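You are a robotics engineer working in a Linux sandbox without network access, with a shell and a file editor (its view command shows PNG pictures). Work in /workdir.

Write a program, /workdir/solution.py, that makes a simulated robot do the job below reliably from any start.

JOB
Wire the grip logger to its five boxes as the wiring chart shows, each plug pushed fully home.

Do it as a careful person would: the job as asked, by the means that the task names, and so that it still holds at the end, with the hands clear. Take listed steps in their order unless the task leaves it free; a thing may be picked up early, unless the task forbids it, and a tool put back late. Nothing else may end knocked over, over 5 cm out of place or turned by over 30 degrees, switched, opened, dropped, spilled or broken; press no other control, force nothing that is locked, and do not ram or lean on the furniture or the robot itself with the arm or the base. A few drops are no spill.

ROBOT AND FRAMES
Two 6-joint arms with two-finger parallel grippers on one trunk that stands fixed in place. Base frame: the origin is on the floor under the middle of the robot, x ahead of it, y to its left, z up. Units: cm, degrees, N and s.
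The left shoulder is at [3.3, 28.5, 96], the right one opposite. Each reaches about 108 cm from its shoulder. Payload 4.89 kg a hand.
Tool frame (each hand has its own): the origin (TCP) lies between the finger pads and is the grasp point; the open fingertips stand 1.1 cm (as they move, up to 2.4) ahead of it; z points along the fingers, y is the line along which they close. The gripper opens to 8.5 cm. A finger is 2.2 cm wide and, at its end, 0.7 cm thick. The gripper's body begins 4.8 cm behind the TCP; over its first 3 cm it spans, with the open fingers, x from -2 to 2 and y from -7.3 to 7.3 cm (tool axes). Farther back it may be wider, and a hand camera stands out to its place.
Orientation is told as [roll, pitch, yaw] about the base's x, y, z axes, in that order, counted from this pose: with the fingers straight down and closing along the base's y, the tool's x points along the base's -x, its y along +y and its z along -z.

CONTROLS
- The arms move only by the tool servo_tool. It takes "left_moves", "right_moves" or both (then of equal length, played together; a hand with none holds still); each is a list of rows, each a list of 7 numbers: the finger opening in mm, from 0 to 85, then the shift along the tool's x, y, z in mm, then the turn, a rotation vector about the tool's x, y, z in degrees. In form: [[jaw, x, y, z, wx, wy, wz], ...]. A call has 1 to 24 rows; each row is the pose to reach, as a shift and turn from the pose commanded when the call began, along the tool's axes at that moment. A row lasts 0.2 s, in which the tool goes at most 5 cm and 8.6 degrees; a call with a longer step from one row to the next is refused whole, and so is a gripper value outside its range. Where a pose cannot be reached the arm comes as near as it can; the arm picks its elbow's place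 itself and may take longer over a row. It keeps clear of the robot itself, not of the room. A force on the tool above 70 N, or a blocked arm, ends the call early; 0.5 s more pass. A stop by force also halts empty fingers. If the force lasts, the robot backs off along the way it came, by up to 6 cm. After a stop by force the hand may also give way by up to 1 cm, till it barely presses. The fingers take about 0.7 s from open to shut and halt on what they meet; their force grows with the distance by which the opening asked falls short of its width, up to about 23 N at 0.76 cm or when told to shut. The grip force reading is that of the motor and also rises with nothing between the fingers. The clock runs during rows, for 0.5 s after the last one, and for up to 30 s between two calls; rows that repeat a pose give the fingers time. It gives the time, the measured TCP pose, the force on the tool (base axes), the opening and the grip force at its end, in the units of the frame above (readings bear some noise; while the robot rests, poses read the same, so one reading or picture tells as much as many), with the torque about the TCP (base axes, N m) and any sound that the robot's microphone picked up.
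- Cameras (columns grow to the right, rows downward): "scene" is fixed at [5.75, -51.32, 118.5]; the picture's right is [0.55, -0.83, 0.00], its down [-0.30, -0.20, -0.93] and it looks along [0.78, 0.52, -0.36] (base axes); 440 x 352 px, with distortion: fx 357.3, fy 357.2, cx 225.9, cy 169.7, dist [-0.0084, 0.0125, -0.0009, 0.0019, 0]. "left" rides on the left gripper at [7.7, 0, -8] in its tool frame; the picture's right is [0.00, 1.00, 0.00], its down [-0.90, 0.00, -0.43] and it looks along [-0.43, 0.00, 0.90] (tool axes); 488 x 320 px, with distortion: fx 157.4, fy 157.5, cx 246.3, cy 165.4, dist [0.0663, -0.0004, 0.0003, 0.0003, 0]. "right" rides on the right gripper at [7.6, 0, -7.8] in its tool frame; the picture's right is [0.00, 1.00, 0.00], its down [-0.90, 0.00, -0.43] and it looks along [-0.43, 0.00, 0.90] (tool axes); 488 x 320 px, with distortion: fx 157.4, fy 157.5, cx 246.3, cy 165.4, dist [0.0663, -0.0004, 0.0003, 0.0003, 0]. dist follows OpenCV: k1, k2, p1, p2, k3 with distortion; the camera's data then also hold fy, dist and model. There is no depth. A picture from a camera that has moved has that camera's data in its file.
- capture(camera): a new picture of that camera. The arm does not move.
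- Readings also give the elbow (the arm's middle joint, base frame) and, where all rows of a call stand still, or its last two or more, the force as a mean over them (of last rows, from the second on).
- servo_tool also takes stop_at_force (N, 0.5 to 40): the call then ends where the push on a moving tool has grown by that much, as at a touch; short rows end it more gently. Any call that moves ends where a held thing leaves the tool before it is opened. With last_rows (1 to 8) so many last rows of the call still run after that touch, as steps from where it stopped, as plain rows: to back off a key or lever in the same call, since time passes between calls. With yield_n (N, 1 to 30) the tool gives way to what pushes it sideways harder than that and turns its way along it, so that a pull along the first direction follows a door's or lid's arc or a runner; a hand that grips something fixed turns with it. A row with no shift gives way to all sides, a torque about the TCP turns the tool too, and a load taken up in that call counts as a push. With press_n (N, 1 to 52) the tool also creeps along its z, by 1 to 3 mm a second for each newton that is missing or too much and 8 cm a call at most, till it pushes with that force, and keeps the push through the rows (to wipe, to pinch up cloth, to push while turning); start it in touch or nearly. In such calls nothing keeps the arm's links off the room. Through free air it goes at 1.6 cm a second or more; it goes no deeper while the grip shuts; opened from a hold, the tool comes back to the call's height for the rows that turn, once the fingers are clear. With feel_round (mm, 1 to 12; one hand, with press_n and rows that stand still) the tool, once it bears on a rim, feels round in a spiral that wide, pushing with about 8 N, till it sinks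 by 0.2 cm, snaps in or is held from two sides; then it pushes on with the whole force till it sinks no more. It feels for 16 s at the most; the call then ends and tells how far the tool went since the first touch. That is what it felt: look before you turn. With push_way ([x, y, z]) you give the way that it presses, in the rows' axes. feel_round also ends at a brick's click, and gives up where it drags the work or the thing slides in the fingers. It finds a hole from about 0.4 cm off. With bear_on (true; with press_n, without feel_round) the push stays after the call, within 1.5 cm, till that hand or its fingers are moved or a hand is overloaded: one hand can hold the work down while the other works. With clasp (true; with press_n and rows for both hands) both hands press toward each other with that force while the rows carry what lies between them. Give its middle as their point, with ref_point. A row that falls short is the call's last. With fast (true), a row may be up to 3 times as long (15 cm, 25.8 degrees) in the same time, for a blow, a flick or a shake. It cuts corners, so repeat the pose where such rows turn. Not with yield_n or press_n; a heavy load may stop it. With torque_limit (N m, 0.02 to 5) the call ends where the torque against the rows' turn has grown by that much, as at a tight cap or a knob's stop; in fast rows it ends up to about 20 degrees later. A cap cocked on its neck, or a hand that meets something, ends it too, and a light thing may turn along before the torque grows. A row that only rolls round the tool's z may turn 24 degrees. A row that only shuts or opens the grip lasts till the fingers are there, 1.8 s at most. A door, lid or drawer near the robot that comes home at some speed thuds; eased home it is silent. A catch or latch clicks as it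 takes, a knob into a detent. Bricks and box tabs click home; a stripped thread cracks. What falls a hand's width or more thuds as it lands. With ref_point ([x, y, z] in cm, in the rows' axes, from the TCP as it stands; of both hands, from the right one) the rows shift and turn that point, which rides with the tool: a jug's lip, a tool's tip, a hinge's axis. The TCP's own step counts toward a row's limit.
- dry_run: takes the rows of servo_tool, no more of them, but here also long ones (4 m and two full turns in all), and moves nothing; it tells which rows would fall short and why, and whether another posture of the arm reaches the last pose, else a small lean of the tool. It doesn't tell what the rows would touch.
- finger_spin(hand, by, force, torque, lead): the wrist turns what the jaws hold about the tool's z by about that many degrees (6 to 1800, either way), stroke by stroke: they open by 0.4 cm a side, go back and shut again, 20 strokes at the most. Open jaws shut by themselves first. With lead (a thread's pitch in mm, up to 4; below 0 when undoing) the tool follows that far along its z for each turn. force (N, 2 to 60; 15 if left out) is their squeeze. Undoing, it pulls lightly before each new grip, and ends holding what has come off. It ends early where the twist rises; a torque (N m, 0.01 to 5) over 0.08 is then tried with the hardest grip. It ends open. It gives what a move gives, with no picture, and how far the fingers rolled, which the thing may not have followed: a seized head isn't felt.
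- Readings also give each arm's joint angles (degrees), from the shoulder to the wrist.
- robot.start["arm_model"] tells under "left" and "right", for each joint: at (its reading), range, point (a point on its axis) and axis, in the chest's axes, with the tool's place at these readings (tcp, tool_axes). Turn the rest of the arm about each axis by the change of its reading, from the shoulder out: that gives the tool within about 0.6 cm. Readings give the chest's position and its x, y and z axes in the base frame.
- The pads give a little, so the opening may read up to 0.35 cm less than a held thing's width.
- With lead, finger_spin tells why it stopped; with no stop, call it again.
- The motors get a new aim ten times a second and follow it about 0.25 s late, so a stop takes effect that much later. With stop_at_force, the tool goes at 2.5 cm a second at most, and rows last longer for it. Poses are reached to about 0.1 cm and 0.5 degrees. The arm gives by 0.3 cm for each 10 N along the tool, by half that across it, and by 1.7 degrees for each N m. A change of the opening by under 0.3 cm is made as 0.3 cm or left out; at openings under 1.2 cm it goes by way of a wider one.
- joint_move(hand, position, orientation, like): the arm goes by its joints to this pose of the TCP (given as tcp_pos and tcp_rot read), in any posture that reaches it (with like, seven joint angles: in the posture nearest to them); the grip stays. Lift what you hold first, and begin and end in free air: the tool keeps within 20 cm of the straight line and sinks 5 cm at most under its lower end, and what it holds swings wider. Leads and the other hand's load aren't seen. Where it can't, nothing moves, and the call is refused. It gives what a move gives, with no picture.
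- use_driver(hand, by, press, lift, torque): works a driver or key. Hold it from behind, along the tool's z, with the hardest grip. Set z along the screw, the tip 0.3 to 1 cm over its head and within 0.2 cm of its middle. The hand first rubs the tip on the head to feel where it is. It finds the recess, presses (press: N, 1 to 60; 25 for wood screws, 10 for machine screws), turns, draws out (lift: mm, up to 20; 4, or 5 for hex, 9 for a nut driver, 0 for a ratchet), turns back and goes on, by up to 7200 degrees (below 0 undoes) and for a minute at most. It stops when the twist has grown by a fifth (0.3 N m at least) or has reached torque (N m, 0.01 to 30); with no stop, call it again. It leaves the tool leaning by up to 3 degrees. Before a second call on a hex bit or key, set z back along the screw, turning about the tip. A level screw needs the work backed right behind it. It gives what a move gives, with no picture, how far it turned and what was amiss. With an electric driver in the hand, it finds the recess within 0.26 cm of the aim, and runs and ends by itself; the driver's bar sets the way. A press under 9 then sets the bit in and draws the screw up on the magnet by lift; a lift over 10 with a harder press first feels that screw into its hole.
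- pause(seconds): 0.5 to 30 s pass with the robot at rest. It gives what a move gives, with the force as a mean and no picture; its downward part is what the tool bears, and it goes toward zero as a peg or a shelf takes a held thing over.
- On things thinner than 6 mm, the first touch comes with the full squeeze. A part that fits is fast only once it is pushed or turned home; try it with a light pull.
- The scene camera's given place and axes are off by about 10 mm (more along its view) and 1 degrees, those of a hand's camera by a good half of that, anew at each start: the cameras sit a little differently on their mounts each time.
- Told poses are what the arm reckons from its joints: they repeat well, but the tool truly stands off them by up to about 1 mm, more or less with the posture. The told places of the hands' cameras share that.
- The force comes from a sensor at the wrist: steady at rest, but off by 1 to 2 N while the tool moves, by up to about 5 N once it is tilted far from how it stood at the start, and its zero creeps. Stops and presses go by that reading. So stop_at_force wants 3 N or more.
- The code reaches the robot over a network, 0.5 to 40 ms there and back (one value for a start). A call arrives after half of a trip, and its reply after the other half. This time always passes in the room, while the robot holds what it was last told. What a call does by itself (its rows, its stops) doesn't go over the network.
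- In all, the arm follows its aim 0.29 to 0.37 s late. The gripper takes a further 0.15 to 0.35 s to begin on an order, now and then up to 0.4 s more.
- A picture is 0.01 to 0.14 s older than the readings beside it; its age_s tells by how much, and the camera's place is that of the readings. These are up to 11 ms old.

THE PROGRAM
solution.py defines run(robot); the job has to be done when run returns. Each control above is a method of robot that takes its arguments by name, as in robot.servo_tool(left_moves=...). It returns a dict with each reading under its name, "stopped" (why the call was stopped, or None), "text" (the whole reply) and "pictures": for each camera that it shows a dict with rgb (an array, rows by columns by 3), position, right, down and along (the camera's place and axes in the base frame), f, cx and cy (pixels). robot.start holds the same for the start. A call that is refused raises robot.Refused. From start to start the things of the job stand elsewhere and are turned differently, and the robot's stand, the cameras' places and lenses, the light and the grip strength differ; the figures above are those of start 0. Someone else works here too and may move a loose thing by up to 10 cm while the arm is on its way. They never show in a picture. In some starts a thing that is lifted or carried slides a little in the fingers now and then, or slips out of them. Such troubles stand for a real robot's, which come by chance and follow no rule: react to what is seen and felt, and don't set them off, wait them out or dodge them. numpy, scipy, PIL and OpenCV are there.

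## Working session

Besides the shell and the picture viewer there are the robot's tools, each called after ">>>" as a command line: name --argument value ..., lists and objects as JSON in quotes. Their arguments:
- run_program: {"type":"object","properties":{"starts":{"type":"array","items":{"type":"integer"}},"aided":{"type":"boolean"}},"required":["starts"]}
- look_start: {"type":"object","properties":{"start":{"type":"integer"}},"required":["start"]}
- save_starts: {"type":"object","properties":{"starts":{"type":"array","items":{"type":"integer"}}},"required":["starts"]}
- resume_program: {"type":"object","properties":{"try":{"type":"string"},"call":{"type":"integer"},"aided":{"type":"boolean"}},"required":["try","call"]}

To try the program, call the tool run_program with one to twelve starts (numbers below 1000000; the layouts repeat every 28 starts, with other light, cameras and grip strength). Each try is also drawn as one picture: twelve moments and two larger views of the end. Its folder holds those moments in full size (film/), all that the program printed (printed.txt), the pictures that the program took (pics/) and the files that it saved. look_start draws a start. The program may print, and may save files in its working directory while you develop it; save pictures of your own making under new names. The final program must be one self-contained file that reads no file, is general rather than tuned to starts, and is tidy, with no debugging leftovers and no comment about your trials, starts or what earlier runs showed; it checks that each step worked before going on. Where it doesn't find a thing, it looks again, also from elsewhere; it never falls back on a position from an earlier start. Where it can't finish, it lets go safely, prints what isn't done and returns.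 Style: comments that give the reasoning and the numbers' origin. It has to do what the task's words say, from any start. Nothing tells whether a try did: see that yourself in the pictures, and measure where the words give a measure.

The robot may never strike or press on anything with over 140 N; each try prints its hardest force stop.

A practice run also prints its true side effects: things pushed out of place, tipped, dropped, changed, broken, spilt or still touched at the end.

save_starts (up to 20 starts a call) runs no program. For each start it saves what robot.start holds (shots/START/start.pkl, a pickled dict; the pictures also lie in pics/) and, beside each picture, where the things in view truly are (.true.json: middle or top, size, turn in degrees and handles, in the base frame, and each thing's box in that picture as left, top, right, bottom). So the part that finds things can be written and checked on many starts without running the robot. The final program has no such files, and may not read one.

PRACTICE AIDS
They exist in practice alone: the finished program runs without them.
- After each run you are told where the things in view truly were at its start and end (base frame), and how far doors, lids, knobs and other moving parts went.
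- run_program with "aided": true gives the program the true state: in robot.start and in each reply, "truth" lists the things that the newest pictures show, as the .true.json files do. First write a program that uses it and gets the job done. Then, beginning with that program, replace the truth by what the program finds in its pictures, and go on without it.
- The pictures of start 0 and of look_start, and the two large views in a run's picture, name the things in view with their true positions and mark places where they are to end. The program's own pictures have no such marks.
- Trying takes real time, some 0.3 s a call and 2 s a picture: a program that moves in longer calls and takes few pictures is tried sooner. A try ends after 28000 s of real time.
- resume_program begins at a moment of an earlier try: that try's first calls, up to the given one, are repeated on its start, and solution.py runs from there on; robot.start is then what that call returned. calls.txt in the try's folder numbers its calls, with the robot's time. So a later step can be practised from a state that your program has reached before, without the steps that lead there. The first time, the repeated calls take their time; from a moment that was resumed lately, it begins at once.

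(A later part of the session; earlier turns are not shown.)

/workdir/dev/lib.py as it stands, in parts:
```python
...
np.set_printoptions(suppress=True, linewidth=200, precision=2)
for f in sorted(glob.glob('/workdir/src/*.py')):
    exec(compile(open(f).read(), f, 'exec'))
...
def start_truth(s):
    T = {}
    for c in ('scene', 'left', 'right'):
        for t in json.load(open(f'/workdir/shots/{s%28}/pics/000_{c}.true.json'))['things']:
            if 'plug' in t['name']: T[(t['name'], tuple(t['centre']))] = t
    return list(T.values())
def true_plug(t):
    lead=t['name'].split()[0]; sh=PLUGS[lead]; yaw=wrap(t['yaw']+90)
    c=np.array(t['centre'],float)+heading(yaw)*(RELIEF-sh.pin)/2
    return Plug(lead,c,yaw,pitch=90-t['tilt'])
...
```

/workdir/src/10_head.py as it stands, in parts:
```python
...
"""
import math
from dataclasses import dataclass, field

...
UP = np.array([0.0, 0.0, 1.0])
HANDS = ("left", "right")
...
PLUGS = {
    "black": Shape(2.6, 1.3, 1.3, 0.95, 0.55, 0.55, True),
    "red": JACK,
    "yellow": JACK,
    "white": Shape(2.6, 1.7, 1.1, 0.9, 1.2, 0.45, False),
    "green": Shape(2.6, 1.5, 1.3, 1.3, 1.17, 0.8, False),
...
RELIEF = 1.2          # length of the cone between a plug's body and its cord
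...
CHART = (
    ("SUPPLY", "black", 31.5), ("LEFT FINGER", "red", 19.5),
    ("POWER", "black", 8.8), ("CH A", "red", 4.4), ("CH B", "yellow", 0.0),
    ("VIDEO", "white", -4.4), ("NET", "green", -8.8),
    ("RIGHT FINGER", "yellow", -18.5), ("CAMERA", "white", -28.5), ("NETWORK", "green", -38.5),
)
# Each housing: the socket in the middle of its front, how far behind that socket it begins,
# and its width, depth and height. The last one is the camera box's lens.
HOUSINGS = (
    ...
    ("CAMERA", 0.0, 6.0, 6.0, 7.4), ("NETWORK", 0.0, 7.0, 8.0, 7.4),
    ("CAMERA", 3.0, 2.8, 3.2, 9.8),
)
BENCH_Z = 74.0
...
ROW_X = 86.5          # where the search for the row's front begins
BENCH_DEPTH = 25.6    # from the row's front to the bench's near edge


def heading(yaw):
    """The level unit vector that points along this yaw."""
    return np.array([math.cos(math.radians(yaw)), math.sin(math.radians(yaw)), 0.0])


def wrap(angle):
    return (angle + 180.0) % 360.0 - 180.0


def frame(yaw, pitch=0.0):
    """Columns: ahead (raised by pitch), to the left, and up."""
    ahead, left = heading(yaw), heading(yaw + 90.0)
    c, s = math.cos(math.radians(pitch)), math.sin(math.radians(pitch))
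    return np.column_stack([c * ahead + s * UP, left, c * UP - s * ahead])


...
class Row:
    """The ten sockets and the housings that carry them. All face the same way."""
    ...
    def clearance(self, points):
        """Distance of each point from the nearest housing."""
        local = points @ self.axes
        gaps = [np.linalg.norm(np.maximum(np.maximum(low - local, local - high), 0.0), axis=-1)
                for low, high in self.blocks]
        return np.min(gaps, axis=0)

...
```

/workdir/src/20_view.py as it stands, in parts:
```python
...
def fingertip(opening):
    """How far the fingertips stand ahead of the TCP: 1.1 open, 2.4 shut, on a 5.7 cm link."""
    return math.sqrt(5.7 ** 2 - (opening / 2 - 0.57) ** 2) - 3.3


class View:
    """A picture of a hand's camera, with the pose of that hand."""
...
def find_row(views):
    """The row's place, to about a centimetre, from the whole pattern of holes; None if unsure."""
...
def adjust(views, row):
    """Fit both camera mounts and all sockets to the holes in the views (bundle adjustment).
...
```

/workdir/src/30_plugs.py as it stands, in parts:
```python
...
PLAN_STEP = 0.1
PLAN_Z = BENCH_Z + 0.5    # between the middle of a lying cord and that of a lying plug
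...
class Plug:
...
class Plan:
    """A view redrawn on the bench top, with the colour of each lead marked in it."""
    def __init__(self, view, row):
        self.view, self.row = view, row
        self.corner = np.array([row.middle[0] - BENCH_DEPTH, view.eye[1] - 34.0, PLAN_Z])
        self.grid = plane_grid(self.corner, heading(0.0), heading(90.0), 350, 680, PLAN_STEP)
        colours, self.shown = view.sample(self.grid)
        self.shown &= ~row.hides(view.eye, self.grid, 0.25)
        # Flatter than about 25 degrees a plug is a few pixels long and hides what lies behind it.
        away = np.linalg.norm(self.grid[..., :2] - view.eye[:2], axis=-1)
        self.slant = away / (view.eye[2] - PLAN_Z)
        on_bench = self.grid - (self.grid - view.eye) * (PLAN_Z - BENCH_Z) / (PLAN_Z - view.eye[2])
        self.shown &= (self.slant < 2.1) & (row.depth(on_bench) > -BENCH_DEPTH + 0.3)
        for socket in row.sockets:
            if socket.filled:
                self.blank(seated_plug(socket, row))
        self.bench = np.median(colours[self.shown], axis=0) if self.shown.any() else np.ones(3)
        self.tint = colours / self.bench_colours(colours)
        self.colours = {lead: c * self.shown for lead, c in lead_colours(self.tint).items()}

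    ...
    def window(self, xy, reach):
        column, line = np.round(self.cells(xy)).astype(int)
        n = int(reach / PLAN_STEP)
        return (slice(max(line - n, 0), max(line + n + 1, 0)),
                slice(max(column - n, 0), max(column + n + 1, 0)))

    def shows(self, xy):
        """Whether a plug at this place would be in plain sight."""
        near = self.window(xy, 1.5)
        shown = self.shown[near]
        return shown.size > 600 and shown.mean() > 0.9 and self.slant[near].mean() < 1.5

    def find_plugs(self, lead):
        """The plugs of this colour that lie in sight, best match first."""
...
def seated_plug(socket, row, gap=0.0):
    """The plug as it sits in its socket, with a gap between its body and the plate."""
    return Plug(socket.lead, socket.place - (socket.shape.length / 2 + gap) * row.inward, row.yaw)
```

View /workdir/view/a.png

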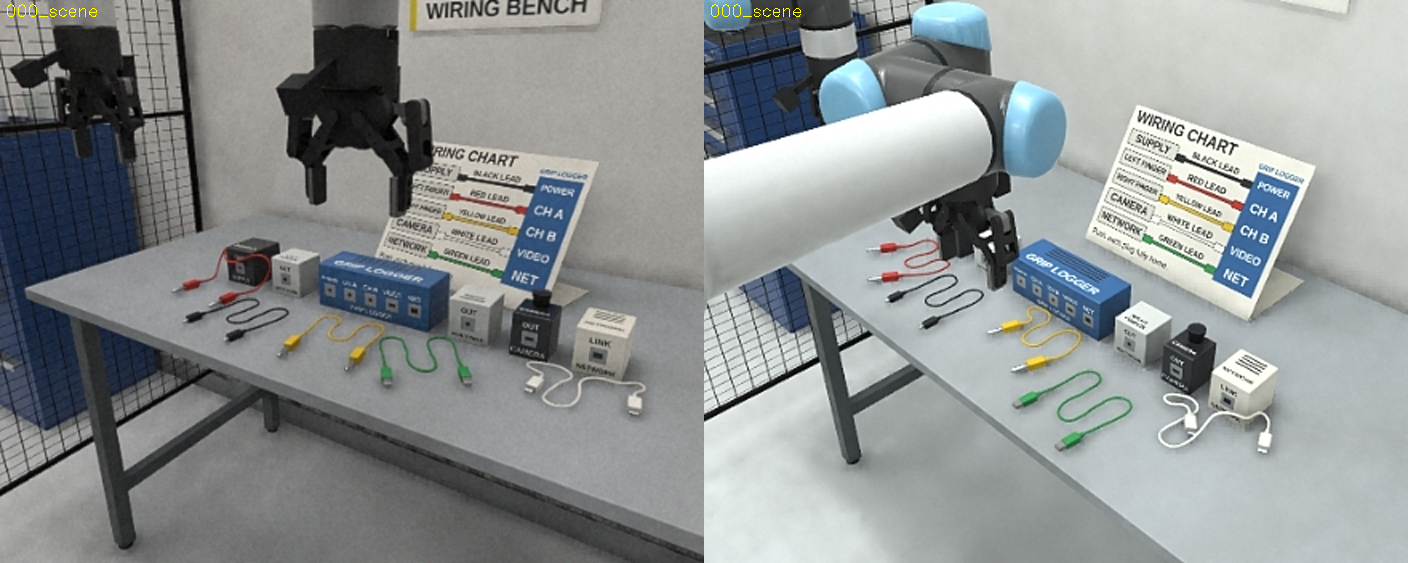

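```bash
cd /workdir; cat > src/40_arms.py <<'E'


# ------------------------------------------------------------------ the arms

# From robot.start["arm_model"]: the foot of the left arm's first axis, the hand's offset from the
# plane of the arm, the link between the wrist's joints, and the TCP's distance from the last one.
SHOULDER = np.array([6.0, 42.0, 96.0])
ARM_OFFSET, WRIST_LINK, HAND_LENGTH = 13.3, 10.0, 24.2
SPAN_LIMIT = 80.0     # upper arm and forearm measure 81.7, and shouldn't be stretched straight
SPIN_LIMIT = 173.5    # the last joint stops at 175
CAMERA_AT = np.array([7.65, 0.0, -7.9])
ROW_STEP, ROW_TURN = 4.5, 8.2    # a little under what servo_tool allows in a row
ROWS_PER_CALL = 21    # keeps the turn of a call under 180 degrees


@dataclass(frozen=True)
class Pose:
    """A pose of the tool in which the fingers close along a level line."""
    place: np.ndarray
    yaw: float            # from the camera towards the fingers; not wrapped, as the wrist's turns count
    tilt: float = 0.0     # how far the fingers lean that way

    @property
    def axes(self):
        return frame(self.yaw, self.tilt) * (-1.0, 1.0, -1.0)

    def moved(self, shift):
        return Pose(self.place + shift, self.yaw, self.tilt)

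    def at_height(self, z):
        return self.moved(UP * (z - self.place[2]))


def camera_pose(eye, yaw, tilt):
    """The pose that puts the hand's camera at a place."""
    pose = Pose(np.array(eye, float), yaw, tilt)
    return pose.moved(-pose.axes @ CAMERA_AT)


def side_of(hand):
    return 1.0 if hand == "left" else -1.0


def posture(hand, pose):
    """The angle of the last joint, not wrapped, and the span from the shoulder to the wrist."""
    axes = pose.axes
    wrist = pose.place - HAND_LENGTH * axes[:, 2] - SHOULDER * (1.0, side_of(hand), 1.0)
    aside = math.asin(min(ARM_OFFSET / math.hypot(*wrist[:2]), 1.0))
    plane = math.degrees(math.atan2(wrist[1], wrist[0]) + side_of(hand) * aside)
    link = np.cross(axes[:, 2], heading(plane + 90.0))
    link /= np.linalg.norm(link)
    end = wrist - WRIST_LINK * link
    spin = math.degrees(math.atan2(-link @ axes[:, 1], -link @ axes[:, 0]))
    rough = pose.yaw - plane
    return rough + wrap(spin - rough), math.hypot(end @ heading(plane), end[2])


def within_spin(hand, pose):
    """The pose, turned back as far as the last joint needs it."""
    for _ in range(2):
        spin = posture(hand, pose)[0]
        pose = Pose(pose.place, pose.yaw - spin + np.clip(spin, -SPIN_LIMIT, SPIN_LIMIT), pose.tilt)
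    return pose


def unwound(hand, pose):
    """The same pose, with its yaw counted the way that the last joint can turn."""
    return Pose(pose.place, pose.yaw - 360.0 * round(posture(hand, pose)[0] / 360.0), pose.tilt)


def in_reach(hand, *poses):
    return all(abs(spin) < SPIN_LIMIT + 0.3 and span < SPAN_LIMIT
               for spin, span in (posture(hand, pose) for pose in poses))


def gripper_points(opening):
    """Points along the edges of the gripper and its camera, in the tool's axes."""
    tip, half = fingertip(opening), opening / 2
    finger = [(1.1, 0.0, tip), (1.1, half + 0.7, tip), (1.3, half + 1.8, 0.0), (1.7, half + 3.4, -2.0),
              (2.0, 6.8, -4.8), (2.0, 7.3, -7.8)]
    middle = [(1.1, half, tip), (1.7, half, -2.0), (2.0, 0.0, -4.8), (4.0, 0.0, -6.5)]
    camera = [(4.0, 2.1, -9.0), (9.6, 2.1, -7.1), (9.6, 0.0, -7.1), (11.0, 0.0, -10.0), (11.0, 2.1, -10.0)]
    bracket = [(-3.0, 2.0, -7.5), (-6.5, 2.0, -7.5), (-6.5, 0.0, -7.5)]
    mirrored = [[(-x, y, z) for x, y, z in edge] for edge in (finger, middle)]
    points = np.vstack([np.linspace(a, b, 5) for edge in [finger, middle, camera, bracket] + mirrored
                        for a, b in zip(edge, edge[1:])])
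    return np.vstack([points, points * (1.0, -1.0, 1.0)])


class Rig:
    """Moves the hands through poses of the base frame, and takes pictures."""

    def __init__(self, robot):
        self.robot = robot
        self.reading = robot.start
        self.jaws = {hand: min(self.width(hand), 8.5) for hand in HANDS}
        self.mounts = {hand: np.zeros(6) for hand in HANDS}

    def width(self, hand):
        return self.reading[hand + "_width"]

    def force(self, hand):
        return np.array(self.reading[hand + "_contact_force"], float)

    def tool(self, hand):
        """The TCP and the tool's axes as they read."""
        turn = Rotation.from_euler("xyz", self.reading[hand + "_tcp_rot"], degrees=True)
        return np.array(self.reading[hand + "_tcp_pos"], float), turn.as_matrix() * (-1.0, 1.0, -1.0)

    def pose(self, hand):
        _, pitch, yaw = self.reading[hand + "_tcp_rot"]
        return unwound(hand, Pose(self.tool(hand)[0], yaw, -pitch))

    def look(self, hand):
        picture = self.robot.capture(camera=hand)["pictures"][hand]
        return View(hand, picture, *self.tool(hand), self.width(hand), self.mounts[hand])

    def servo(self, rows, **options):
        """rows: for each hand, shifts (cm) and turns in its tool's axes. True if nothing stopped them."""
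        moves = {hand + "_moves": [[10.0 * self.jaws[hand], *map(float, 10.0 * shift), *map(float, turn)]
                                   for shift, turn in rows[hand]] for hand in rows}
        self.reading = self.robot.servo_tool(**moves, **options)
        return not self.reading["stopped"]

    def steps(self, hand, path, step):
        """Poses, one row apart, from where the hand is along straight lines through the path."""
        poses = [self.pose(hand)]
        for goal in path:
            start = poses[-1]
            shift, turn, lean = goal.place - start.place, goal.yaw - start.yaw, goal.tilt - start.tilt
            # The joint's limit may hold the yaw back on the way, so the rows keep some room for it.
            count = max(math.ceil(np.linalg.norm(shift) / step),
                        math.ceil((math.hypot(turn, lean) + 1.0) / ROW_TURN))
            poses += [within_spin(hand, Pose(start.place + k * shift, start.yaw + k * turn,
                                             start.tilt + k * lean))
                      for k in np.arange(1, count + 1) / count]
        return poses[1:]

    def follow(self, paths, step=ROW_STEP, **options):
        """Move hands together, each through its poses. True if they arrived."""
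        steps = {hand: self.steps(hand, path, step) for hand, path in paths.items()}
        count = max(map(len, steps.values()))
        steps = {hand: poses + poses[-1:] * (count - len(poses)) for hand, poses in steps.items()}
        for first in range(0, count, ROWS_PER_CALL):
            rows = {}
            for hand, poses in steps.items():
                tcp, axes = self.tool(hand)
                if first and not self.is_at(hand, poses[first - 1], 0.45):
                    return False
                rows[hand] = [((pose.place - tcp) @ axes,
                               Rotation.from_matrix(axes.T @ pose.axes).as_rotvec(degrees=True))
                              for pose in poses[first:first + ROWS_PER_CALL]]
            if not self.servo(rows, **options):
                return False
        return all(self.is_at(hand, poses[-1], 0.6) for hand, poses in steps.items())

    def move(self, hand, *path, **options):
        return self.follow({hand: path}, **options)

    def is_at(self, hand, pose, slack):
        return np.linalg.norm(self.tool(hand)[0] - pose.place) < slack

    def nudge(self, hand, shift, count=1, **options):
        """Shift the hand's aim in so many rows. Unlike move, this adds to a push that is under way."""
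        local = shift @ self.tool(hand)[1]
        return self.servo({hand: [(local * k / count, np.zeros(3)) for k in range(1, count + 1)]}, **options)

    def set_jaws(self, hand, opening):
        """Open or shut the fingers where they stand, and tell their width then."""
        self.jaws[hand] = opening
        self.nudge(hand, np.zeros(3), 3)
        return self.width(hand)
E
cat > src/50_grasps.py <<'E'


# ------------------------------------------------------------------ planning a grasp

TRAVEL_Z = BENCH_Z + 14.0     # of the TCP: a held plug then clears the highest housing by 1.5 cm
SETBACK = 1.9         # from a body's front to the pads' middle; the gripper's links reach 1.6 ahead
STANDOFF = 0.8        # between a pin and the plate while the plug comes down before its socket
SIDE_ROOM = 0.7       # between each open finger and the body
TIP_HEIGHT = 0.25     # of the fingertips above the bench
# A slight lean keeps the gripper's links off the housing; more of it lengthens the arm's reach.
TILTS = (6.0, 0.0, 12.0, 18.0, 24.0, -8.0)


@dataclass(eq=False)
class Grasp:
    hand: str
    plug: Plug
    pose: Pose
    offset: np.ndarray    # from the TCP to the body's middle: ahead, to the left and up
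    backwards: bool       # the camera is over the pin, which serves only to lay the plug elsewhere
    cost: float

    @property
    def opening(self):
        return self.plug.shape.width + 2 * SIDE_ROOM

    def carrying(self, plug):
        """The pose that brings the held plug to where the given one is."""
        yaw = plug.yaw + 180.0 * self.backwards
        return unwound(self.hand, Pose(plug.centre - frame(yaw) @ self.offset, yaw, self.pose.tilt))

    def before(self, socket, row):
        return self.carrying(seated_plug(socket, row, socket.shape.pin + STANDOFF))

    def reaches(self, socket, row):
        before = self.before(socket, row)
        beyond = self.carrying(seated_plug(socket, row, -1.0))
        return not self.backwards and in_reach(self.hand, before.at_height(TRAVEL_Z), beyond)


def has_room(pose, opening, row, margin=0.4):
    """Whether the gripper stays off the housings in this pose. It comes and goes straight from above."""
    return row.clearance(pose.place + gripper_points(opening) @ pose.axes.T).min() > margin


def grasps_of(plug, row):
    """All ways to pinch the plug's body from above, cheapest first."""
    shape, found = plug.shape, []
    for hand, backwards, tilt in itertools.product(HANDS, (False, True), TILTS):
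        lean = math.radians(tilt)
        tip_z = BENCH_Z + TIP_HEIGHT + 1.1 * abs(math.sin(lean))
        grip = plug.centre + heading(plug.yaw) * (0.0 if backwards else shape.length / 2 - SETBACK)
        wanted = Pose(grip, plug.yaw + 180.0 * backwards, tilt)
        back = (grip[2] - tip_z) / math.cos(lean) - fingertip(shape.width)
        wanted = unwound(hand, wanted.moved(back * wanted.axes[:, 2]))
        # Where the wrist can't turn far enough, the closing pads turn the plug the last degrees.
        pose = within_spin(hand, wanted)
        grasp = Grasp(hand, plug, pose, (plug.centre - wanted.place) @ frame(wanted.yaw), backwards,
                      0.5 * TILTS.index(tilt) + 0.3 * abs(pose.yaw - wanted.yaw)
                      - 0.05 * side_of(hand) * plug.centre[1])
        if in_reach(hand, pose, pose.at_height(TRAVEL_Z)) and has_room(pose, grasp.opening, row):
            found.append(grasp)
    return sorted(found, key=lambda g: g.cost)


def grasp_for(socket, grasps, row):
    """The cheapest of the grasps that can also put the plug into the socket."""
    return next((grasp for grasp in grasps if grasp.reaches(socket, row)), None)
E
cat > src/60_job.py <<'E'


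# ------------------------------------------------------------------ the job

OVERVIEW_X, OVERVIEW_Z = -20.0, BENCH_Z + 26.0    # of the camera; x counts from the row's front
PARKED = {hand: Pose(np.array([52.0, 45.0 * side_of(hand), 100.0]), 0.0) for hand in HANDS}
# For each hand, the views that fix the sockets: the camera's place from the logger's middle socket
# (ahead, to the left, up), then yaw and tilt. The wide angles between them give the depth.
SURVEY = {
    "left": (((-18.5, 33.0, 12.5), -35.0, 38.0), ((-19.0, 21.0, 9.0), 0.0, 42.0),
             ((-18.5, 9.0, 12.5), 30.0, 38.0), ((-14.5, 16.0, 19.5), 0.0, 10.0)),
    "right": (((-18.5, -12.0, 12.5), -35.0, 38.0), ((-19.0, -23.0, 9.0), 0.0, 42.0),
              ((-18.5, -35.0, 12.5), 35.0, 38.0), ((-14.5, -22.0, 19.5), 0.0, 10.0)),
}
SWEEP = {"left": (8.0, 32.0), "right": (-16.0, -40.0)}    # overviews, along the row


class Job:
    def __init__(self, robot):
        self.rig = Rig(robot)
        self.row = None
        self.loose = []       # the plugs last seen lying on the bench
        self.plans = []
        self.last_lead = None

    # ---- looking

    def look_with_both(self, poses):
        self.rig.follow({hand: [pose] for hand, pose in poses.items()})
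        return [self.rig.look(hand) for hand in poses]

    def overview(self, y):
        return camera_pose((self.row.middle[0] + OVERVIEW_X, y, OVERVIEW_Z), 0.0, 5.0)

    def survey(self):
        """Find the sockets and correct the cameras' mounts. True if that worked."""
        views = []
        for aside, back in ((20.0, 0.0), (32.0, 3.0), (14.0, 5.0)):
            views += self.look_with_both({
                hand: camera_pose((ROW_X - 20.0 - back, aside * side_of(hand) - 4.0, BENCH_Z + 17.0), 0.0, 32.0)
                for hand in HANDS})
            self.row = find_row(views)
            if self.row:
                break
        else:
            return False
        for stops in zip(SURVEY["left"], SURVEY["right"]):
            views += self.look_with_both({hand: camera_pose(self.row.middle + eye, yaw, tilt)
                                          for hand, (eye, yaw, tilt) in zip(HANDS, stops)})
        overviews = self.sweep()
        self.row, self.rig.mounts, agreeing = adjust(views + overviews, self.row)
        note("survey", self.row.middle, self.row.yaw, self.rig.mounts, agreeing)  #D
        for view in overviews:
            self.take_stock(view)
        return min(agreeing.values()) >= 10

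    def sweep(self):
        return [view for ys in zip(SWEEP["left"], SWEEP["right"]) for view in self.look_with_both(
            {hand: self.overview(self.row.middle[1] + y) for hand, y in zip(HANDS, ys)})]

    def open_sockets(self, lead):
        return [s for s in self.row.sockets if s.lead == lead and not s.filled]

    def take_stock(self, view, leads=PLUGS):
        """Bring the list of loose plugs up to date with what a view shows."""
        plan = Plan(view, self.row)
        self.plans = self.plans[-7:] + [plan]
        for lead in leads:
            wanted = len(self.open_sockets(lead))
            found = plan.find_plugs(lead) if wanted else []
            for plug in found:
                plug.match -= 0.15 * plan.slant_at(plug.centre[:2])
            known = [p for p in self.loose if p.lead == lead]
            for old in known:
                same = [p for p in found if np.linalg.norm(p.centre - old.centre) < 1.5]
                if same:
                    same[0].failures = old.failures
                elif not plan.shows(old.centre[:2]):
                    found.append(old)
            found.sort(key=lambda p: -p.match)
            self.loose = [p for p in self.loose if p.lead != lead] + found[:wanted]
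        note_plugs(self, view)  #D
        return plan

    # ---- moving about

    def bring(self, hand, pose):
        """Take a hand to a pose over the bench, and the other one out of its way."""
        rig, other = self.rig, HANDS[hand == "left"]
        paths = {}
        for name, goal in ((hand, pose), (other, PARKED[other])):
            now = rig.pose(name)
            if name == hand or not rig.is_at(name, goal, 1.0):
                paths[name] = [now.at_height(TRAVEL_Z)] * (now.place[2] < TRAVEL_Z - 1.0) + [goal]
        return rig.follow(paths)

    def look_over(self, hand, y):
        self.rig.jaws[hand] = 8.5
        self.bring(hand, self.overview(y))
        self.take_stock(self.rig.look(hand))

    # ---- choosing

    def choose(self):
        """The plug and the socket that are best to do next, or None."""
        options = []
        for plug in self.loose:
            grasps = grasps_of(plug, self.row)
            partner = next((p for p in self.loose if p.lead == plug.lead and p is not plug), None)
            for socket in self.open_sockets(plug.lead):
                grasp = grasp_for(socket, grasps, self.row)
                if not grasps or socket.failures > 5:
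                    continue
                cost = (grasp.cost if grasp else 15.0) + 10.0 * (plug.failures + socket.failures)
                cost += 0.1 * np.linalg.norm(socket.place - plug.centre)
                if partner:
                    # The further the socket is from the lead's other plug, the more that is dragged.
                    cost += 0.4 * max(np.linalg.norm(socket.place - partner.centre) - 12.0, 0.0)
                cost += 4.0 * list(PLUGS).index(plug.lead) - 20.0 * (plug.lead == self.last_lead)
                options.append((cost, plug, socket))
        return min(options, key=lambda option: option[0])[1:] if options else None

    # ---- handling a plug

    def plan_grasp(self, plug, socket):
        grasps = grasps_of(plug, self.row)
        return grasp_for(socket, grasps, self.row) or next(iter(grasps), None)

    def aim(self, plug, socket):
        """Hover over the plug until a picture from right above confirms the grasp."""
        for _ in range(4):
            grasp = self.plan_grasp(plug, socket)
            if grasp is None:
                return None
            hand, above = grasp.hand, grasp.pose.at_height(TRAVEL_Z)
            spots = [above.moved(ahead * heading(above.yaw)) for ahead in (7.0, 4.5, 2.0, 0.0)]
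            self.rig.jaws[hand] = grasp.opening
            self.bring(hand, next(s for s in spots if in_reach(hand, within_spin(hand, s))))
            self.take_stock(self.rig.look(hand), [plug.lead])
            seen = [p for p in self.loose if p.lead == plug.lead]
            if not seen:
                return None
            old, plug = plug, min(seen, key=lambda p: np.linalg.norm(p.centre - plug.centre))
            if plug is old:
                self.loose.remove(plug)
                return None
            fresh = self.plan_grasp(plug, socket)
            if fresh and fresh.hand == hand and np.linalg.norm(plug.centre - old.centre) < 4.0:
                return fresh
        return None

    def pick(self, grasp):
        """Pinch the plug. True if the fingers hold something as wide as its body."""
        rig, hand, pose = self.rig, grasp.hand, grasp.pose
        note("pick", grasp.plug.lead, hand, pose.place, round(pose.yaw), pose.tilt, grasp.backwards)  #D
        arrived = (rig.move(hand, pose.at_height(TRAVEL_Z), pose.moved(3.5 * UP))
                   and rig.move(hand, pose, step=0.5, stop_at_force=12.0))
        note_hand(rig, hand, "down")  #D
        if arrived:
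            width = rig.set_jaws(hand, 0.0)
            note_hand(rig, hand, "shut", look=True)  #D
            grasp.offset[2] = grasp.plug.centre[2] - rig.tool(hand)[0][2]
            if abs(width - grasp.plug.shape.width) < 0.15:
                return True
            rig.set_jaws(hand, max(grasp.opening, width + 0.8))
        rig.move(hand, rig.pose(hand).at_height(TRAVEL_Z))
        return False

    def holds(self, grasp):
        return abs(self.rig.width(grasp.hand) - grasp.plug.shape.width) < 0.2

    def carry(self, grasp, pose):
        """Lift the plug and bring it down to 3 cm over the pose. True if it is still held."""
        rig, hand = self.rig, grasp.hand
        arrived = rig.move(hand, rig.pose(hand).at_height(TRAVEL_Z), pose.at_height(TRAVEL_Z),
                           pose.moved(3.0 * UP), step=3.0)
        note_hand(rig, hand, "carried", look=True)  #D
        return arrived and self.holds(grasp)

    def insert(self, grasp, socket):
        """Push the held plug into the socket. True if it went as deep as it should."""
        rig, hand, row = self.rig, grasp.hand, self.row
        before = grasp.before(socket, row)
        home = grasp.carrying(seated_plug(socket, row))

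        def short_of_home():
            return (home.place - rig.tool(hand)[0]) @ row.inward

        if not (self.carry(grasp, before) and rig.move(hand, before, step=0.5, stop_at_force=10.0)):
            return False
        note_hand(rig, hand, "before", look=True)  #D
        pin = socket.shape.pin
        rig.move(hand, home.moved(-(pin + 0.25) * row.inward))
        note_hand(rig, hand, "near", home.place)  #D
        # The arm gives 1 mm for 3 N, so a pin that meets the plate here presses with about 15 N.
        rig.nudge(hand, 0.8 * row.inward, 4)
        note_hand(rig, hand, "probe", home.place)  #D
        if short_of_home() > pin - 0.25 or not self.holds(grasp):
            note_hand(rig, hand, "blocked", look=True)  #D
            rig.nudge(hand, -1.5 * row.inward, 3)
            return False
        rest = pin - 0.55 + 0.75
        rig.nudge(hand, rest * row.inward, math.ceil(rest / 0.3), stop_at_force=32.0)
        note_hand(rig, hand, "push", home.place)  #D
        deep = abs(short_of_home()) < 0.4
        rig.nudge(hand, -0.5 * row.inward, 2)
        note_hand(rig, hand, "ease", home.place, look=True)  #D
        return deep

    def let_go(self, grasp):
        rig, hand = self.rig, grasp.hand
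        rig.set_jaws(hand, grasp.plug.shape.width + 1.0)
        clear = rig.pose(hand).moved(-0.4 * self.row.inward + 0.5 * UP)
        rig.move(hand, clear, clear.moved(-1.5 * self.row.inward).at_height(TRAVEL_Z), step=3.0)

    def free_spot(self, grasp, socket):
        """Where to lay the held plug, so that it can be taken again for the socket."""
        shape, options = grasp.plug.shape, []
        for depth, aside, yaw in itertools.product((9.0, 12.0, 15.0, 18.0), range(-15, 16, 3),
                                                   (0.0, -45.0, 45.0, -90.0, 90.0)):
            centre = socket.place + self.row.axes @ (-depth, aside, 0.0)
            centre[2] = BENCH_Z + shape.height / 2
            spot = Plug(grasp.plug.lead, centre, yaw)
            pose = grasp.carrying(spot)
            if in_reach(grasp.hand, pose, pose.at_height(TRAVEL_Z)):
                cost = 0.1 * math.hypot(depth - 9.0, aside) + abs(yaw) / 45.0 + 5.0 * self.clutter(spot)
                options.append((cost, spot, pose))
        for _, spot, pose in sorted(options, key=lambda option: option[0]):
            if (has_room(pose, grasp.opening, self.row)
                    and grasp_for(socket, grasps_of(spot, self.row), self.row)):
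                return spot
        return grasp.plug

    def clutter(self, spot):
        """The area (cm2) of leads round a spot, by the newest plan that shows it."""
        for plan in reversed(self.plans):
            if plan.shows(spot.centre[:2]):
                near = plan.window(spot.centre[:2], 5.0)
                along, across, _ = np.moveaxis((plan.grid[near] - spot.centre) @ spot.axes, -1, 0)
                area = (np.abs(across) < 2.4) & (along > -3.0) & (along < spot.shape.length / 2 + spot.shape.pin)
                return sum(colour[near][area].sum() for colour in plan.colours.values()) * PLAN_STEP ** 2
        return 3.0

    def lay_down(self, grasp, socket):
        """Lay the held plug flat on a free spot."""
        rig, hand = self.rig, grasp.hand
        spot = self.free_spot(grasp, socket)
        note("lay", spot.centre, spot.yaw)  #D
        pose = within_spin(hand, grasp.carrying(spot))
        self.carry(grasp, pose)
        rig.move(hand, pose.moved(0.05 * UP), step=0.4, stop_at_force=6.0)
        rig.set_jaws(hand, grasp.opening)
        rig.move(hand, rig.pose(hand).at_height(TRAVEL_Z))
        self.loose.append(spot)

    def attempt(self, plug, socket):
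        """Take one plug to one socket, or at least to a better place."""
        self.last_lead = plug.lead
        grasp = self.aim(plug, socket)
        if grasp is None:
            plug.failures += 1
            return
        hand, plug = grasp.hand, grasp.plug
        if not self.pick(grasp):
            plug.failures += 1
            self.look_over(hand, plug.centre[1])
            return
        self.loose.remove(plug)
        if not grasp.reaches(socket, self.row):
            self.lay_down(grasp, socket)
        elif self.insert(grasp, socket):
            self.let_go(grasp)
            socket.filled = True
            self.rig.move(hand, camera_pose(socket.place + (-5.0, 0.0, 14.5), 0.0, 25.0))  #D
            note_hand(self.rig, hand, "seated " + socket.name, look=True)  #D
        else:
            socket.failures += 1
            if self.holds(grasp):
                self.lay_down(grasp, socket)
        others = [p.centre[1] for p in self.loose if p.lead == plug.lead]
        self.look_over(hand, np.mean(others + [socket.place[1]]))

    def wire(self):
        searches = 0
        for _ in range(40):
            if all(socket.filled for socket in self.row.sockets):
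                return
            task = self.choose()
            if task:
                note("TASK", task[0].lead, task[0].centre, round(task[0].yaw), task[1].name)  #D
                self.attempt(*task)
                continue
            searches += 1
            if searches > 3:
                return
            self.rig.jaws = dict.fromkeys(HANDS, 8.5)
            for view in self.sweep():
                self.take_stock(view)

    def withdraw(self):
        rig = self.rig
        rig.follow({hand: [rig.pose(hand).at_height(max(TRAVEL_Z, rig.pose(hand).place[2])), PARKED[hand]]
                    for hand in HANDS})


def run(robot):
    job = Job(robot)
    if job.survey():
        job.wire()
        missing = [f"{s.lead} lead in {s.name}" for s in job.row.sockets if not s.filled]
    else:
        missing = ["everything, as the sockets weren't found"]
    job.withdraw()
    print("Not done: " + ", ".join(missing) if missing else "All ten plugs are home.")
E
cat > dev/hooks.py <<'E'


import pickle as _pk, traceback as _tb
np.set_printoptions(suppress=True, linewidth=250, precision=2)
_LOG = []; _S = {}
def note(*a):
    clock = _S['rig'].reading['clock'] if 'rig' in _S else 0
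    with open('dev.txt', 'a') as f: print('%5.0f c%d' % (clock, _S.get('n', 0)), *a, file=f)
def _true(t):
    lead = t['name'].split()[0]; sh = PLUGS[lead]; yaw = wrap(t['yaw'] + 90)
    return Plug(lead, np.array(t['centre'], float) + frame(yaw, 90 - t['tilt'])[:, 0] * (RELIEF - sh.pin) / 2, yaw, pitch=90 - t['tilt'])
def _truth():
    return [_true(t) for t in _S.get('truth') or [] if t['name'].endswith('plug')]
def note_plugs(job, view):
    T = view.truth; out = []
    for p in job.loose:
        Q = [q for q in T if q.lead == p.lead]
        s = '%s(%.0f,%.0f,%.0f)%.2f' % (p.lead[0], p.centre[0], p.centre[1], p.yaw, p.match)
        if Q:
            q = min(Q, key=lambda q: np.linalg.norm(q.centre - p.centre)); d = (p.centre - q.centre) @ q.axes
            if np.linalg.norm(d) < 6 and (np.abs(d).max() > .3 or abs(wrap(p.yaw - q.yaw)) > 8): s += '[!%.1f %.1f %.1f %.0f]' % (*d, wrap(p.yaw - q.yaw))
        out.append(s)
    note('  stock v%d' % view.index, ' '.join(out))
def note_hand(rig, hand, tag, home=None, look=False):
    tcp, axes = rig.tool(hand); r = rig.reading; s = ''
    if home is not None: s += ' rel ' + str(tcp - home)
    if look:
        v = rig.look(hand); _LOG[-1]['tag'] = tag; s += ' v%d' % v.index
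        Q = [q for q in v.truth if np.linalg.norm(q.centre - tcp) < (14 if tag.startswith('seated') else 5)]
        if Q:
            q = min(Q, key=lambda q: np.linalg.norm(q.centre - tcp)); yaw = r[hand + '_tcp_rot'][2]
            s += ' TRUE %s %s off %s dyaw %.0f pitch %.0f' % (q.lead, q.centre, (q.centre - tcp) @ frame(yaw), wrap(q.yaw - yaw), q.pitch)
    note('   ', tag, tcp, 'F', rig.force(hand), 'w', rig.width(hand), (r['stopped'] or '')[:50], s)
class _Spy:
    def __init__(s, robot): s.robot = robot; s.start = robot.start; s.Refused = robot.Refused
    def __getattr__(s, name):
        def call(**kw):
            r = getattr(s.robot, name)(**kw); _S['n'] = _S.get('n', 0) + 1
            if name == 'capture': _S['truth'] = r.get('truth'); _S['pic'] = r['pictures'][kw['camera']]
            elif r.get('stopped'): note('    STOP', r['stopped'][:200])
            if name != 'capture':
                for l in r['text'].split('\n'):
                    if any(k in l for k in ('sound', 'click', 'thud', 'short', 'feel', 'felt')): note('    TEXT', l[:200])
            return r
        return call
_look = Rig.look
def _spy_look(rig, hand):
    _S['rig'] = rig
    v = _look(rig, hand); v.truth = _truth(); v.index = len(_LOG)
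    p = {k: x for k, x in _S['pic'].items()}
    _LOG.append(dict(hand=hand, picture=p, tcp=v.tcp, tool=v.tool, opening=v.opening, truth=_S['truth'], call=_S['n'], tag=''))
    return v
Rig.look = _spy_look
_init = Job.__init__
def _spy_init(job, robot):
    _init(job, robot); _S['job'] = job; _S['rig'] = job.rig
Job.__init__ = _spy_init
_run = run
def run(robot):
    try:
        _run(_Spy(robot))
    except Exception:
        note(_tb.format_exc()); print(_tb.format_exc()[-600:])
    job = _S['job']
    _pk.dump(dict(views=_LOG, mounts=job.rig.mounts, places=job.row and [s.place for s in job.row.sockets], yaw=job.row and job.row.yaw), open('log.pkl', 'wb'))
E
cat > dev/build.py <<'E'
import glob, sys, re
text = ''.join(open(f).read().rstrip('\n') + '\n' for f in sorted(glob.glob('/workdir/src/*.py')))
text = re.sub(r'\n+(# -{20})', r'\n\n\n\1', text)
if sys.argv[1] == 'final':
    text = ''.join(l for l in text.splitlines(True) if not l.rstrip().endswith('#D'))
else:
    text += open('/workdir/dev/hooks.py').read()
    if len(sys.argv) > 2: text += '\n' + open(sys.argv[2]).read()
compile(text, 'solution.py', 'exec')
open('/workdir/solution.py', 'w').write(text)
print(len(text.splitlines()), 'lines')
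E
python3 - <<'E'
import re
p='/workdir/src/10_head.py'; s=open(p).read()
s=s.replace("import math\nfrom dataclasses import dataclass, field","import itertools\nimport math\nfrom dataclasses import dataclass")
s=s.replace('''# and its width, depth and height. The last one is the camera box's lens.''','''# and its width, depth and height. The last two are the camera box's lens and the room in
# which the chart stands.''')
s=s.replace('''    ("CAMERA", 3.0, 2.8, 3.2, 9.8),
''','''    ("CAMERA", 3.0, 2.8, 3.2, 9.8), ("VIDEO", 11.5, 60.0, 20.0, 30.0),
''')
s=s.replace('''BENCH_DEPTH = 25.6    # from the row's front to the bench's near edge
''','''BENCH_DEPTH = 25.6    # from the row's front to the bench's near edge
BENCH_HALF = 66.0     # the bench reaches at least this far to each side of the logger
''')
open(p,'w').write(s)
p='/workdir/src/30_plugs.py'; s=open(p).read()
s=s.replace('''        for socket in row.sockets:
            if socket.filled:''','''        self.shown &= np.abs(on_bench[..., 1] - row.middle[1]) < BENCH_HALF
        for socket in row.sockets:
            if socket.filled:''')
s=s.replace('''    def shows(self, xy):''','''    def slant_at(self, xy):
        return np.linalg.norm(xy - self.view.eye[:2]) / (self.view.eye[2] - PLAN_Z)

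    def shows(self, xy):''')
s=s.replace("self.slant[near].mean() < 1.5","self.slant_at(xy) < 1.1")
open(p,'w').write(s)
E
python3 dev/build.py dev; python3 - <<'E'
exec(open('/workdir/dev/lib.py').read())
print(posture('left',Pose(np.array([52.81,18.87,106.46]),0)),posture('right',Pose(np.array([51.77,-21.55,105.29]),-.1)))
print(posture('left',Pose(np.array([78.52,25.24,77.55]),172.7)),posture('right',Pose(np.array([79.53,-33.66,79.43]),171.6)))
for y0 in (-12,-7,-2,3):
    m=np.array([86.5,y0,77.6]); row=Row([m+(0,o,0) for _,_,o in CHART])
    for h in HANDS:
        ps=[camera_pose(m+e,y,t) for e,y,t in SURVEY[h]]+[camera_pose((66.5,y0+y,100),0,5) for y in SWEEP[h]]
        print(y0,h,[(round(posture(h,p)[1]),round(row.clearance(p.place+gripper_points(8.5)@p.axes.T).min(),1),round((p.place+gripper_points(8.5)@p.axes.T)[:,2].min()-74)) for p in ps])
t=time.time()
for s in range(28):
    T=[true_plug(t) for t in start_truth(s)]
E
```

```text
1164 lines
(11.537729666972352, 53.29906287453579) (-8.789915097420486, 50.90284201775178)
(175.41974333977683, 63.494478469943296) (175.4828011399648, 63.258311212226616)
-12 left [(52, np.float64(8.9), 13), (56, np.float64(8.0), 10), (65, np.float64(8.0), 13), (71, np.float64(8.6), 15), (73, np.float64(14.1), 18), (62, np.float64(14.8), 18)]
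-12 right [(52, np.float64(8.7), 13), (48, np.float64(7.9), 10), (49, np.float64(8.9), 13), (62, np.float64(9.5), 15), (60, np.float64(14.1), 18), (60, np.float64(14.8), 18)]
-7 left [(51, np.float64(8.9), 13), (54, np.float64(8.0), 10), (62, np.float64(8.0), 13), (69, np.float64(8.6), 15), (70, np.float64(14.1), 18), (61, np.float64(14.8), 18)]
-7 right [(54, np.float64(8.7), 13), (49, np.float64(7.9), 10), (49, np.float64(8.9), 13), (63, np.float64(9.5), 15), (61, np.float64(14.1), 18), (59, np.float64(14.8), 18)]
-2 left [(50, np.float64(8.9), 13), (52, np.float64(8.0), 10), (59, np.float64(8.0), 13), (67, np.float64(8.6), 15), (68, np.float64(14.1), 18), (60, np.float64(14.8), 18)]
-2 right [(56, np.float64(8.7), 13), (50, np.float64(7.9), 10), (49, np.float64(8.9), 13), (64, np.float64(9.5), 15), (63, np.float64(14.1), 18), (59, np.float64(14.8), 18)]
3 left [(49, np.float64(8.9), 13), (50, np.float64(8.0), 10), (57, np.float64(8.0), 13), (65, np.float64(8.6), 15), (66, np.float64(14.1), 18), (59, np.float64(14.8), 18)]
3 right [(59, np.float64(8.7), 13), (51, np.float64(7.9), 10), (50, np.float64(8.9), 13), (65, np.float64(9.5), 15), (65, np.float64(14.1), 18), (59, np.float64(14.8), 18)]
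```

>>> run_program --starts '[0,1,2,3]' --aided true

```text
start 0: the program ran to its end; ended at 14 s after 21 calls; force stops 0; side effects: none; picture: runs/008_start0/film.png
truly, at the start (base frame, cm): black lead middle [76.2, 17.5, 74.2]; black plug middle [67.5, 12.8, 74.6], turned 83.0 degrees; black plug middle [68.9, 24.2, 74.6], turned 83.0 degrees; red lead middle [86.4, 30.6, 77.6]; red plug middle [77.2, 25.2, 74.7], turned 84.0 degrees; red plug middle [78.3, 36.5, 74.7], turned 84.0 degrees; yellow lead middle [79.4, -1.2, 74.3]; yellow plug middle [71.3, -8.5, 74.7], turned 101.0 degrees; yellow plug middle [69.2, 2.7, 74.7], turned 101.0 degrees; white lead middle [82.8, -38.5, 74.2]; white plug middle [81.0, -46.6, 74.5], turned 97.0 degrees; white plug middle [79.1, -33.9, 74.5], turned 84.0 degrees; green lead middle [79.3, -15.4, 74.2]; green plug middle [76.0, -24.5, 74.6], turned 124.0 degrees; green plug middle [69.6, -15.1, 74.6], turned 124.0 degrees
truly, at the end (base frame, cm): black lead middle [76.2, 17.5, 74.2]; black plug middle [67.5, 12.8, 74.6], turned 83.0 degrees; black plug middle [68.9, 24.2, 74.6], turned 83.0 degrees; red lead middle [86.4, 30.6, 77.6]; red plug middle [77.2, 25.2, 74.7], turned 84.0 degrees; red plug middle [78.3, 36.5, 74.7], turned 84.0 degrees; yellow lead middle [79.4, -1.2, 74.3]; yellow plug middle [71.3, -8.5, 74.7], turned 101.0 degrees; yellow plug middle [69.2, 2.7, 74.7], turned 101.0 degrees; white lead middle [82.8, -38.5, 74.2]; white plug middle [81.0, -46.6, 74.5], turned 97.0 degrees; white plug middle [79.1, -33.9, 74.5], turned 84.0 degrees; green lead middle [79.3, -15.4, 74.2]; green plug middle [76.0, -24.5, 74.6], turned 124.0 degrees; green plug middle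 [69.6, -15.1, 74.6], turned 124.0 degrees
attempt(*task)
    ~~~~~~~~~~~~^^^^^^^
  File "solution.py", line 1044, in attempt
    grasp = self.aim(plug, socket)
  File "solution.py", line 923, in aim
    self.bring(hand, next(s for s in spots if in_reach(hand, within_spin(hand, s))))
    ~~~~~~~~~~^^^^^^^^^^^^^^^^^^^^^^^^^^^^^^^^^^^^^^^^^^^^^^^^^^^^^^^^^^^^^^^^^^^^^^
  File "solution.py", line 879, in bring
    paths[name] = [now.at_height(TRAVEL_Z)] * (now.place[2] < TRAVEL_Z - 1.0) + [goal]
                  ~~~~~~~~~~~~~~~~~~~~~~~~~~^~~~~~~~~~~~~~~~~~~~~~~~~~~~~~~~~
TypeError: can't multiply sequence by non-int of type 'numpy.bool'

start 1: the program ran to its end; ended at 17 s after 21 calls; force stops 0; side effects: none; picture: runs/008_start1/film.png
truly, at the start (base frame, cm): black lead middle [82.7, 7.4, 74.4]; black plug middle [80.6, -0.2, 74.6], turned 94.0 degrees; black plug middle [79.9, 11.1, 74.6], turned 94.0 degrees; red lead middle [78.3, 25.3, 74.3]; red plug middle [69.1, 19.0, 74.7], turned 94.0 degrees; red plug middle [68.3, 30.3, 74.7], turned 94.0 degrees; yellow lead middle [77.7, -8.7, 74.3]; yellow plug middle [68.4, -14.5, 74.7], turned 91.0 degrees; yellow plug middle [68.3, -3.1, 74.7], turned 91.0 degrees; white lead middle [81.9, -47.5, 74.4]; white plug middle [74.8, -56.5, 74.5], turned 86.0 degrees; white plug middle [75.0, -45.1, 74.6], turned 86.0 degrees; green lead middle [76.9, -32.7, 74.3]; green plug middle [67.0, -38.4, 74.6], turned 54.0 degrees; green plug middle [73.7, -29.5, 74.7], turned 57.0 degrees
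truly, at the end (base frame, cm): black lead middle [82.7, 7.4, 74.4]; black plug middle [80.6, -0.2, 74.6], turned 94.0 degrees; black plug middle [79.9, 11.1, 74.6], turned 94.0 degrees; red lead middle [78.3, 25.3, 74.3]; red plug middle [69.1, 19.0, 74.7], turned 94.0 degrees; red plug middle [68.3, 30.3, 74.7], turned 94.0 degrees; yellow lead middle [77.7, -8.7, 74.3]; yellow plug middle [68.4, -14.5, 74.7], turned 91.0 degrees; yellow plug middle [68.3, -3.1, 74.7], turned 91.0 degrees; white lead middle [81.9, -47.5, 74.4]; white plug middle [74.8, -56.5, 74.5], turned 86.0 degrees; white plug middle [75.0, -45.1, 74.6], turned 86.0 degrees; green lead middle [76.9, -32.7, 74.3]; green plug middle [67.0, -38.4, 74.6], turned 54.0 degrees; green plug middle [73.7, -29.5, 74.7], turned 57.0 degrees
attempt(*task)
    ~~~~~~~~~~~~^^^^^^^
  File "solution.py", line 1044, in attempt
    grasp = self.aim(plug, socket)
  File "solution.py", line 923, in aim
    self.bring(hand, next(s for s in spots if in_reach(hand, within_spin(hand, s))))
    ~~~~~~~~~~^^^^^^^^^^^^^^^^^^^^^^^^^^^^^^^^^^^^^^^^^^^^^^^^^^^^^^^^^^^^^^^^^^^^^^
  File "solution.py", line 879, in bring
    paths[name] = [now.at_height(TRAVEL_Z)] * (now.place[2] < TRAVEL_Z - 1.0) + [goal]
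                  ~~~~~~~~~~~~~~~~~~~~~~~~~~^~~~~~~~~~~~~~~~~~~~~~~~~~~~~~~~~
TypeError: can't multiply sequence by non-int of type 'numpy.bool'

start 2: the program ran to its end; ended at 14 s after 21 calls; force stops 0; side effects: none; picture: runs/008_start2/film.png
truly, at the start (base frame, cm): black lead middle [82.2, 7.2, 74.2]; black plug middle [78.4, 3.1, 74.6], turned 94.0 degrees; black plug middle [77.6, 14.5, 74.6], turned 94.0 degrees; red lead middle [81.4, 36.0, 74.3]; red plug middle [75.6, 26.5, 74.7], turned 118.0 degrees; red plug middle [70.3, 36.6, 74.7], turned 118.0 degrees; yellow lead middle [80.1, -9.8, 74.3]; yellow plug middle [70.1, -14.4, 74.7], turned 84.0 degrees; yellow plug middle [71.4, -3.1, 74.7], turned 84.0 degrees; white lead middle [82.1, -43.6, 74.2]; white plug middle [78.9, -49.9, 74.5], turned 107.0 degrees; white plug middle [75.6, -38.9, 74.5], turned 107.0 degrees; green lead middle [80.9, -25.6, 74.2]; green plug middle [74.1, -30.4, 74.6], turned 66.0 degrees; green plug middle [78.7, -20.0, 74.6], turned 66.0 degrees
truly, at the end (base frame, cm): black lead middle [82.2, 7.2, 74.2]; black plug middle [78.4, 3.1, 74.6], turned 94.0 degrees; black plug middle [77.6, 14.5, 74.6], turned 94.0 degrees; red lead middle [81.4, 36.0, 74.3]; red plug middle [75.6, 26.5, 74.7], turned 118.0 degrees; red plug middle [70.3, 36.6, 74.7], turned 118.0 degrees; yellow lead middle [80.1, -9.8, 74.3]; yellow plug middle [70.1, -14.4, 74.7], turned 84.0 degrees; yellow plug middle [71.4, -3.1, 74.7], turned 84.0 degrees; white lead middle [82.1, -43.6, 74.2]; white plug middle [78.9, -49.9, 74.5], turned 107.0 degrees; white plug middle [75.6, -38.9, 74.5], turned 107.0 degrees; green lead middle [80.9, -25.6, 74.2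]; green plug middle [74.1, -30.4, 74.6], turned 66.0 degrees; green plug middle [78.7, -20.0, 74.6], turned 66.0 degrees
attempt(*task)
    ~~~~~~~~~~~~^^^^^^^
  File "solution.py", line 1044, in attempt
    grasp = self.aim(plug, socket)
  File "solution.py", line 923, in aim
    self.bring(hand, next(s for s in spots if in_reach(hand, within_spin(hand, s))))
    ~~~~~~~~~~^^^^^^^^^^^^^^^^^^^^^^^^^^^^^^^^^^^^^^^^^^^^^^^^^^^^^^^^^^^^^^^^^^^^^^
  File "solution.py", line 879, in bring
    paths[name] = [now.at_height(TRAVEL_Z)] * (now.place[2] < TRAVEL_Z - 1.0) + [goal]
                  ~~~~~~~~~~~~~~~~~~~~~~~~~~^~~~~~~~~~~~~~~~~~~~~~~~~~~~~~~~~
TypeError: can't multiply sequence by non-int of type 'numpy.bool'

start 3: the program ran to its end; ended at 13 s after 21 calls; force stops 0; side effects: none; picture: runs/008_start3/film.png
truly, at the start (base frame, cm): black lead middle [79.2, 12.8, 74.7]; black plug middle [71.4, 4.6, 74.6], turned 84.0 degrees; black plug middle [72.4, 15.9, 74.7], turned 86.0 degrees; red lead middle [82.6, 35.4, 74.3]; red plug middle [74.0, 32.7, 74.7], turned 88.0 degrees; red plug middle [74.4, 44.1, 74.7], turned 88.0 degrees; yellow lead middle [84.5, 2.4, 76.2]; yellow plug middle [81.6, -4.4, 74.7], turned 103.0 degrees; yellow plug middle [79.0, 6.7, 74.8], turned 103.0 degrees; white lead middle [75.4, -28.7, 74.2]; white plug middle [69.9, -36.9, 74.5], turned 111.0 degrees; white plug middle [65.9, -26.2, 74.5], turned 111.0 degrees; green lead middle [79.9, -15.8, 74.3]; green plug middle [71.2, -19.9, 74.6], turned 61.0 degrees; green plug middle [76.7, -9.9, 74.6], turned 61.0 degrees
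truly, at the end (base frame, cm): black lead middle [79.2, 12.8, 74.7]; black plug middle [71.4, 4.6, 74.6], turned 84.0 degrees; black plug middle [72.4, 15.9, 74.7], turned 86.0 degrees; red lead middle [82.6, 35.4, 74.3]; red plug middle [74.0, 32.7, 74.7], turned 88.0 degrees; red plug middle [74.4, 44.1, 74.7], turned 88.0 degrees; yellow lead middle [84.5, 2.4, 76.2]; yellow plug middle [81.6, -4.4, 74.7], turned 103.0 degrees; yellow plug middle [79.0, 6.7, 74.8], turned 103.0 degrees; white lead middle [75.4, -28.7, 74.2]; white plug middle [69.9, -36.9, 74.5], turned 111.0 degrees; white plug middle [65.9, -26.2, 74.5], turned 111.0 degrees; green lead middle [79.9, -15.8, 74.3]; green plug middle [71.2, -19.9, 74.6], turned 61.0 degrees; green plug middle [76.7, -9.9, 74.6], turned 61.0 degrees
attempt(*task)
    ~~~~~~~~~~~~^^^^^^^
  File "solution.py", line 1044, in attempt
    grasp = self.aim(plug, socket)
  File "solution.py", line 923, in aim
    self.bring(hand, next(s for s in spots if in_reach(hand, within_spin(hand, s))))
    ~~~~~~~~~~^^^^^^^^^^^^^^^^^^^^^^^^^^^^^^^^^^^^^^^^^^^^^^^^^^^^^^^^^^^^^^^^^^^^^^
  File "solution.py", line 879, in bring
    paths[name] = [now.at_height(TRAVEL_Z)] * (now.place[2] < TRAVEL_Z - 1.0) + [goal]
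                  ~~~~~~~~~~~~~~~~~~~~~~~~~~^~~~~~~~~~~~~~~~~~~~~~~~~~~~~~~~~
TypeError: can't multiply sequence by non-int of type 'numpy.bool'
```

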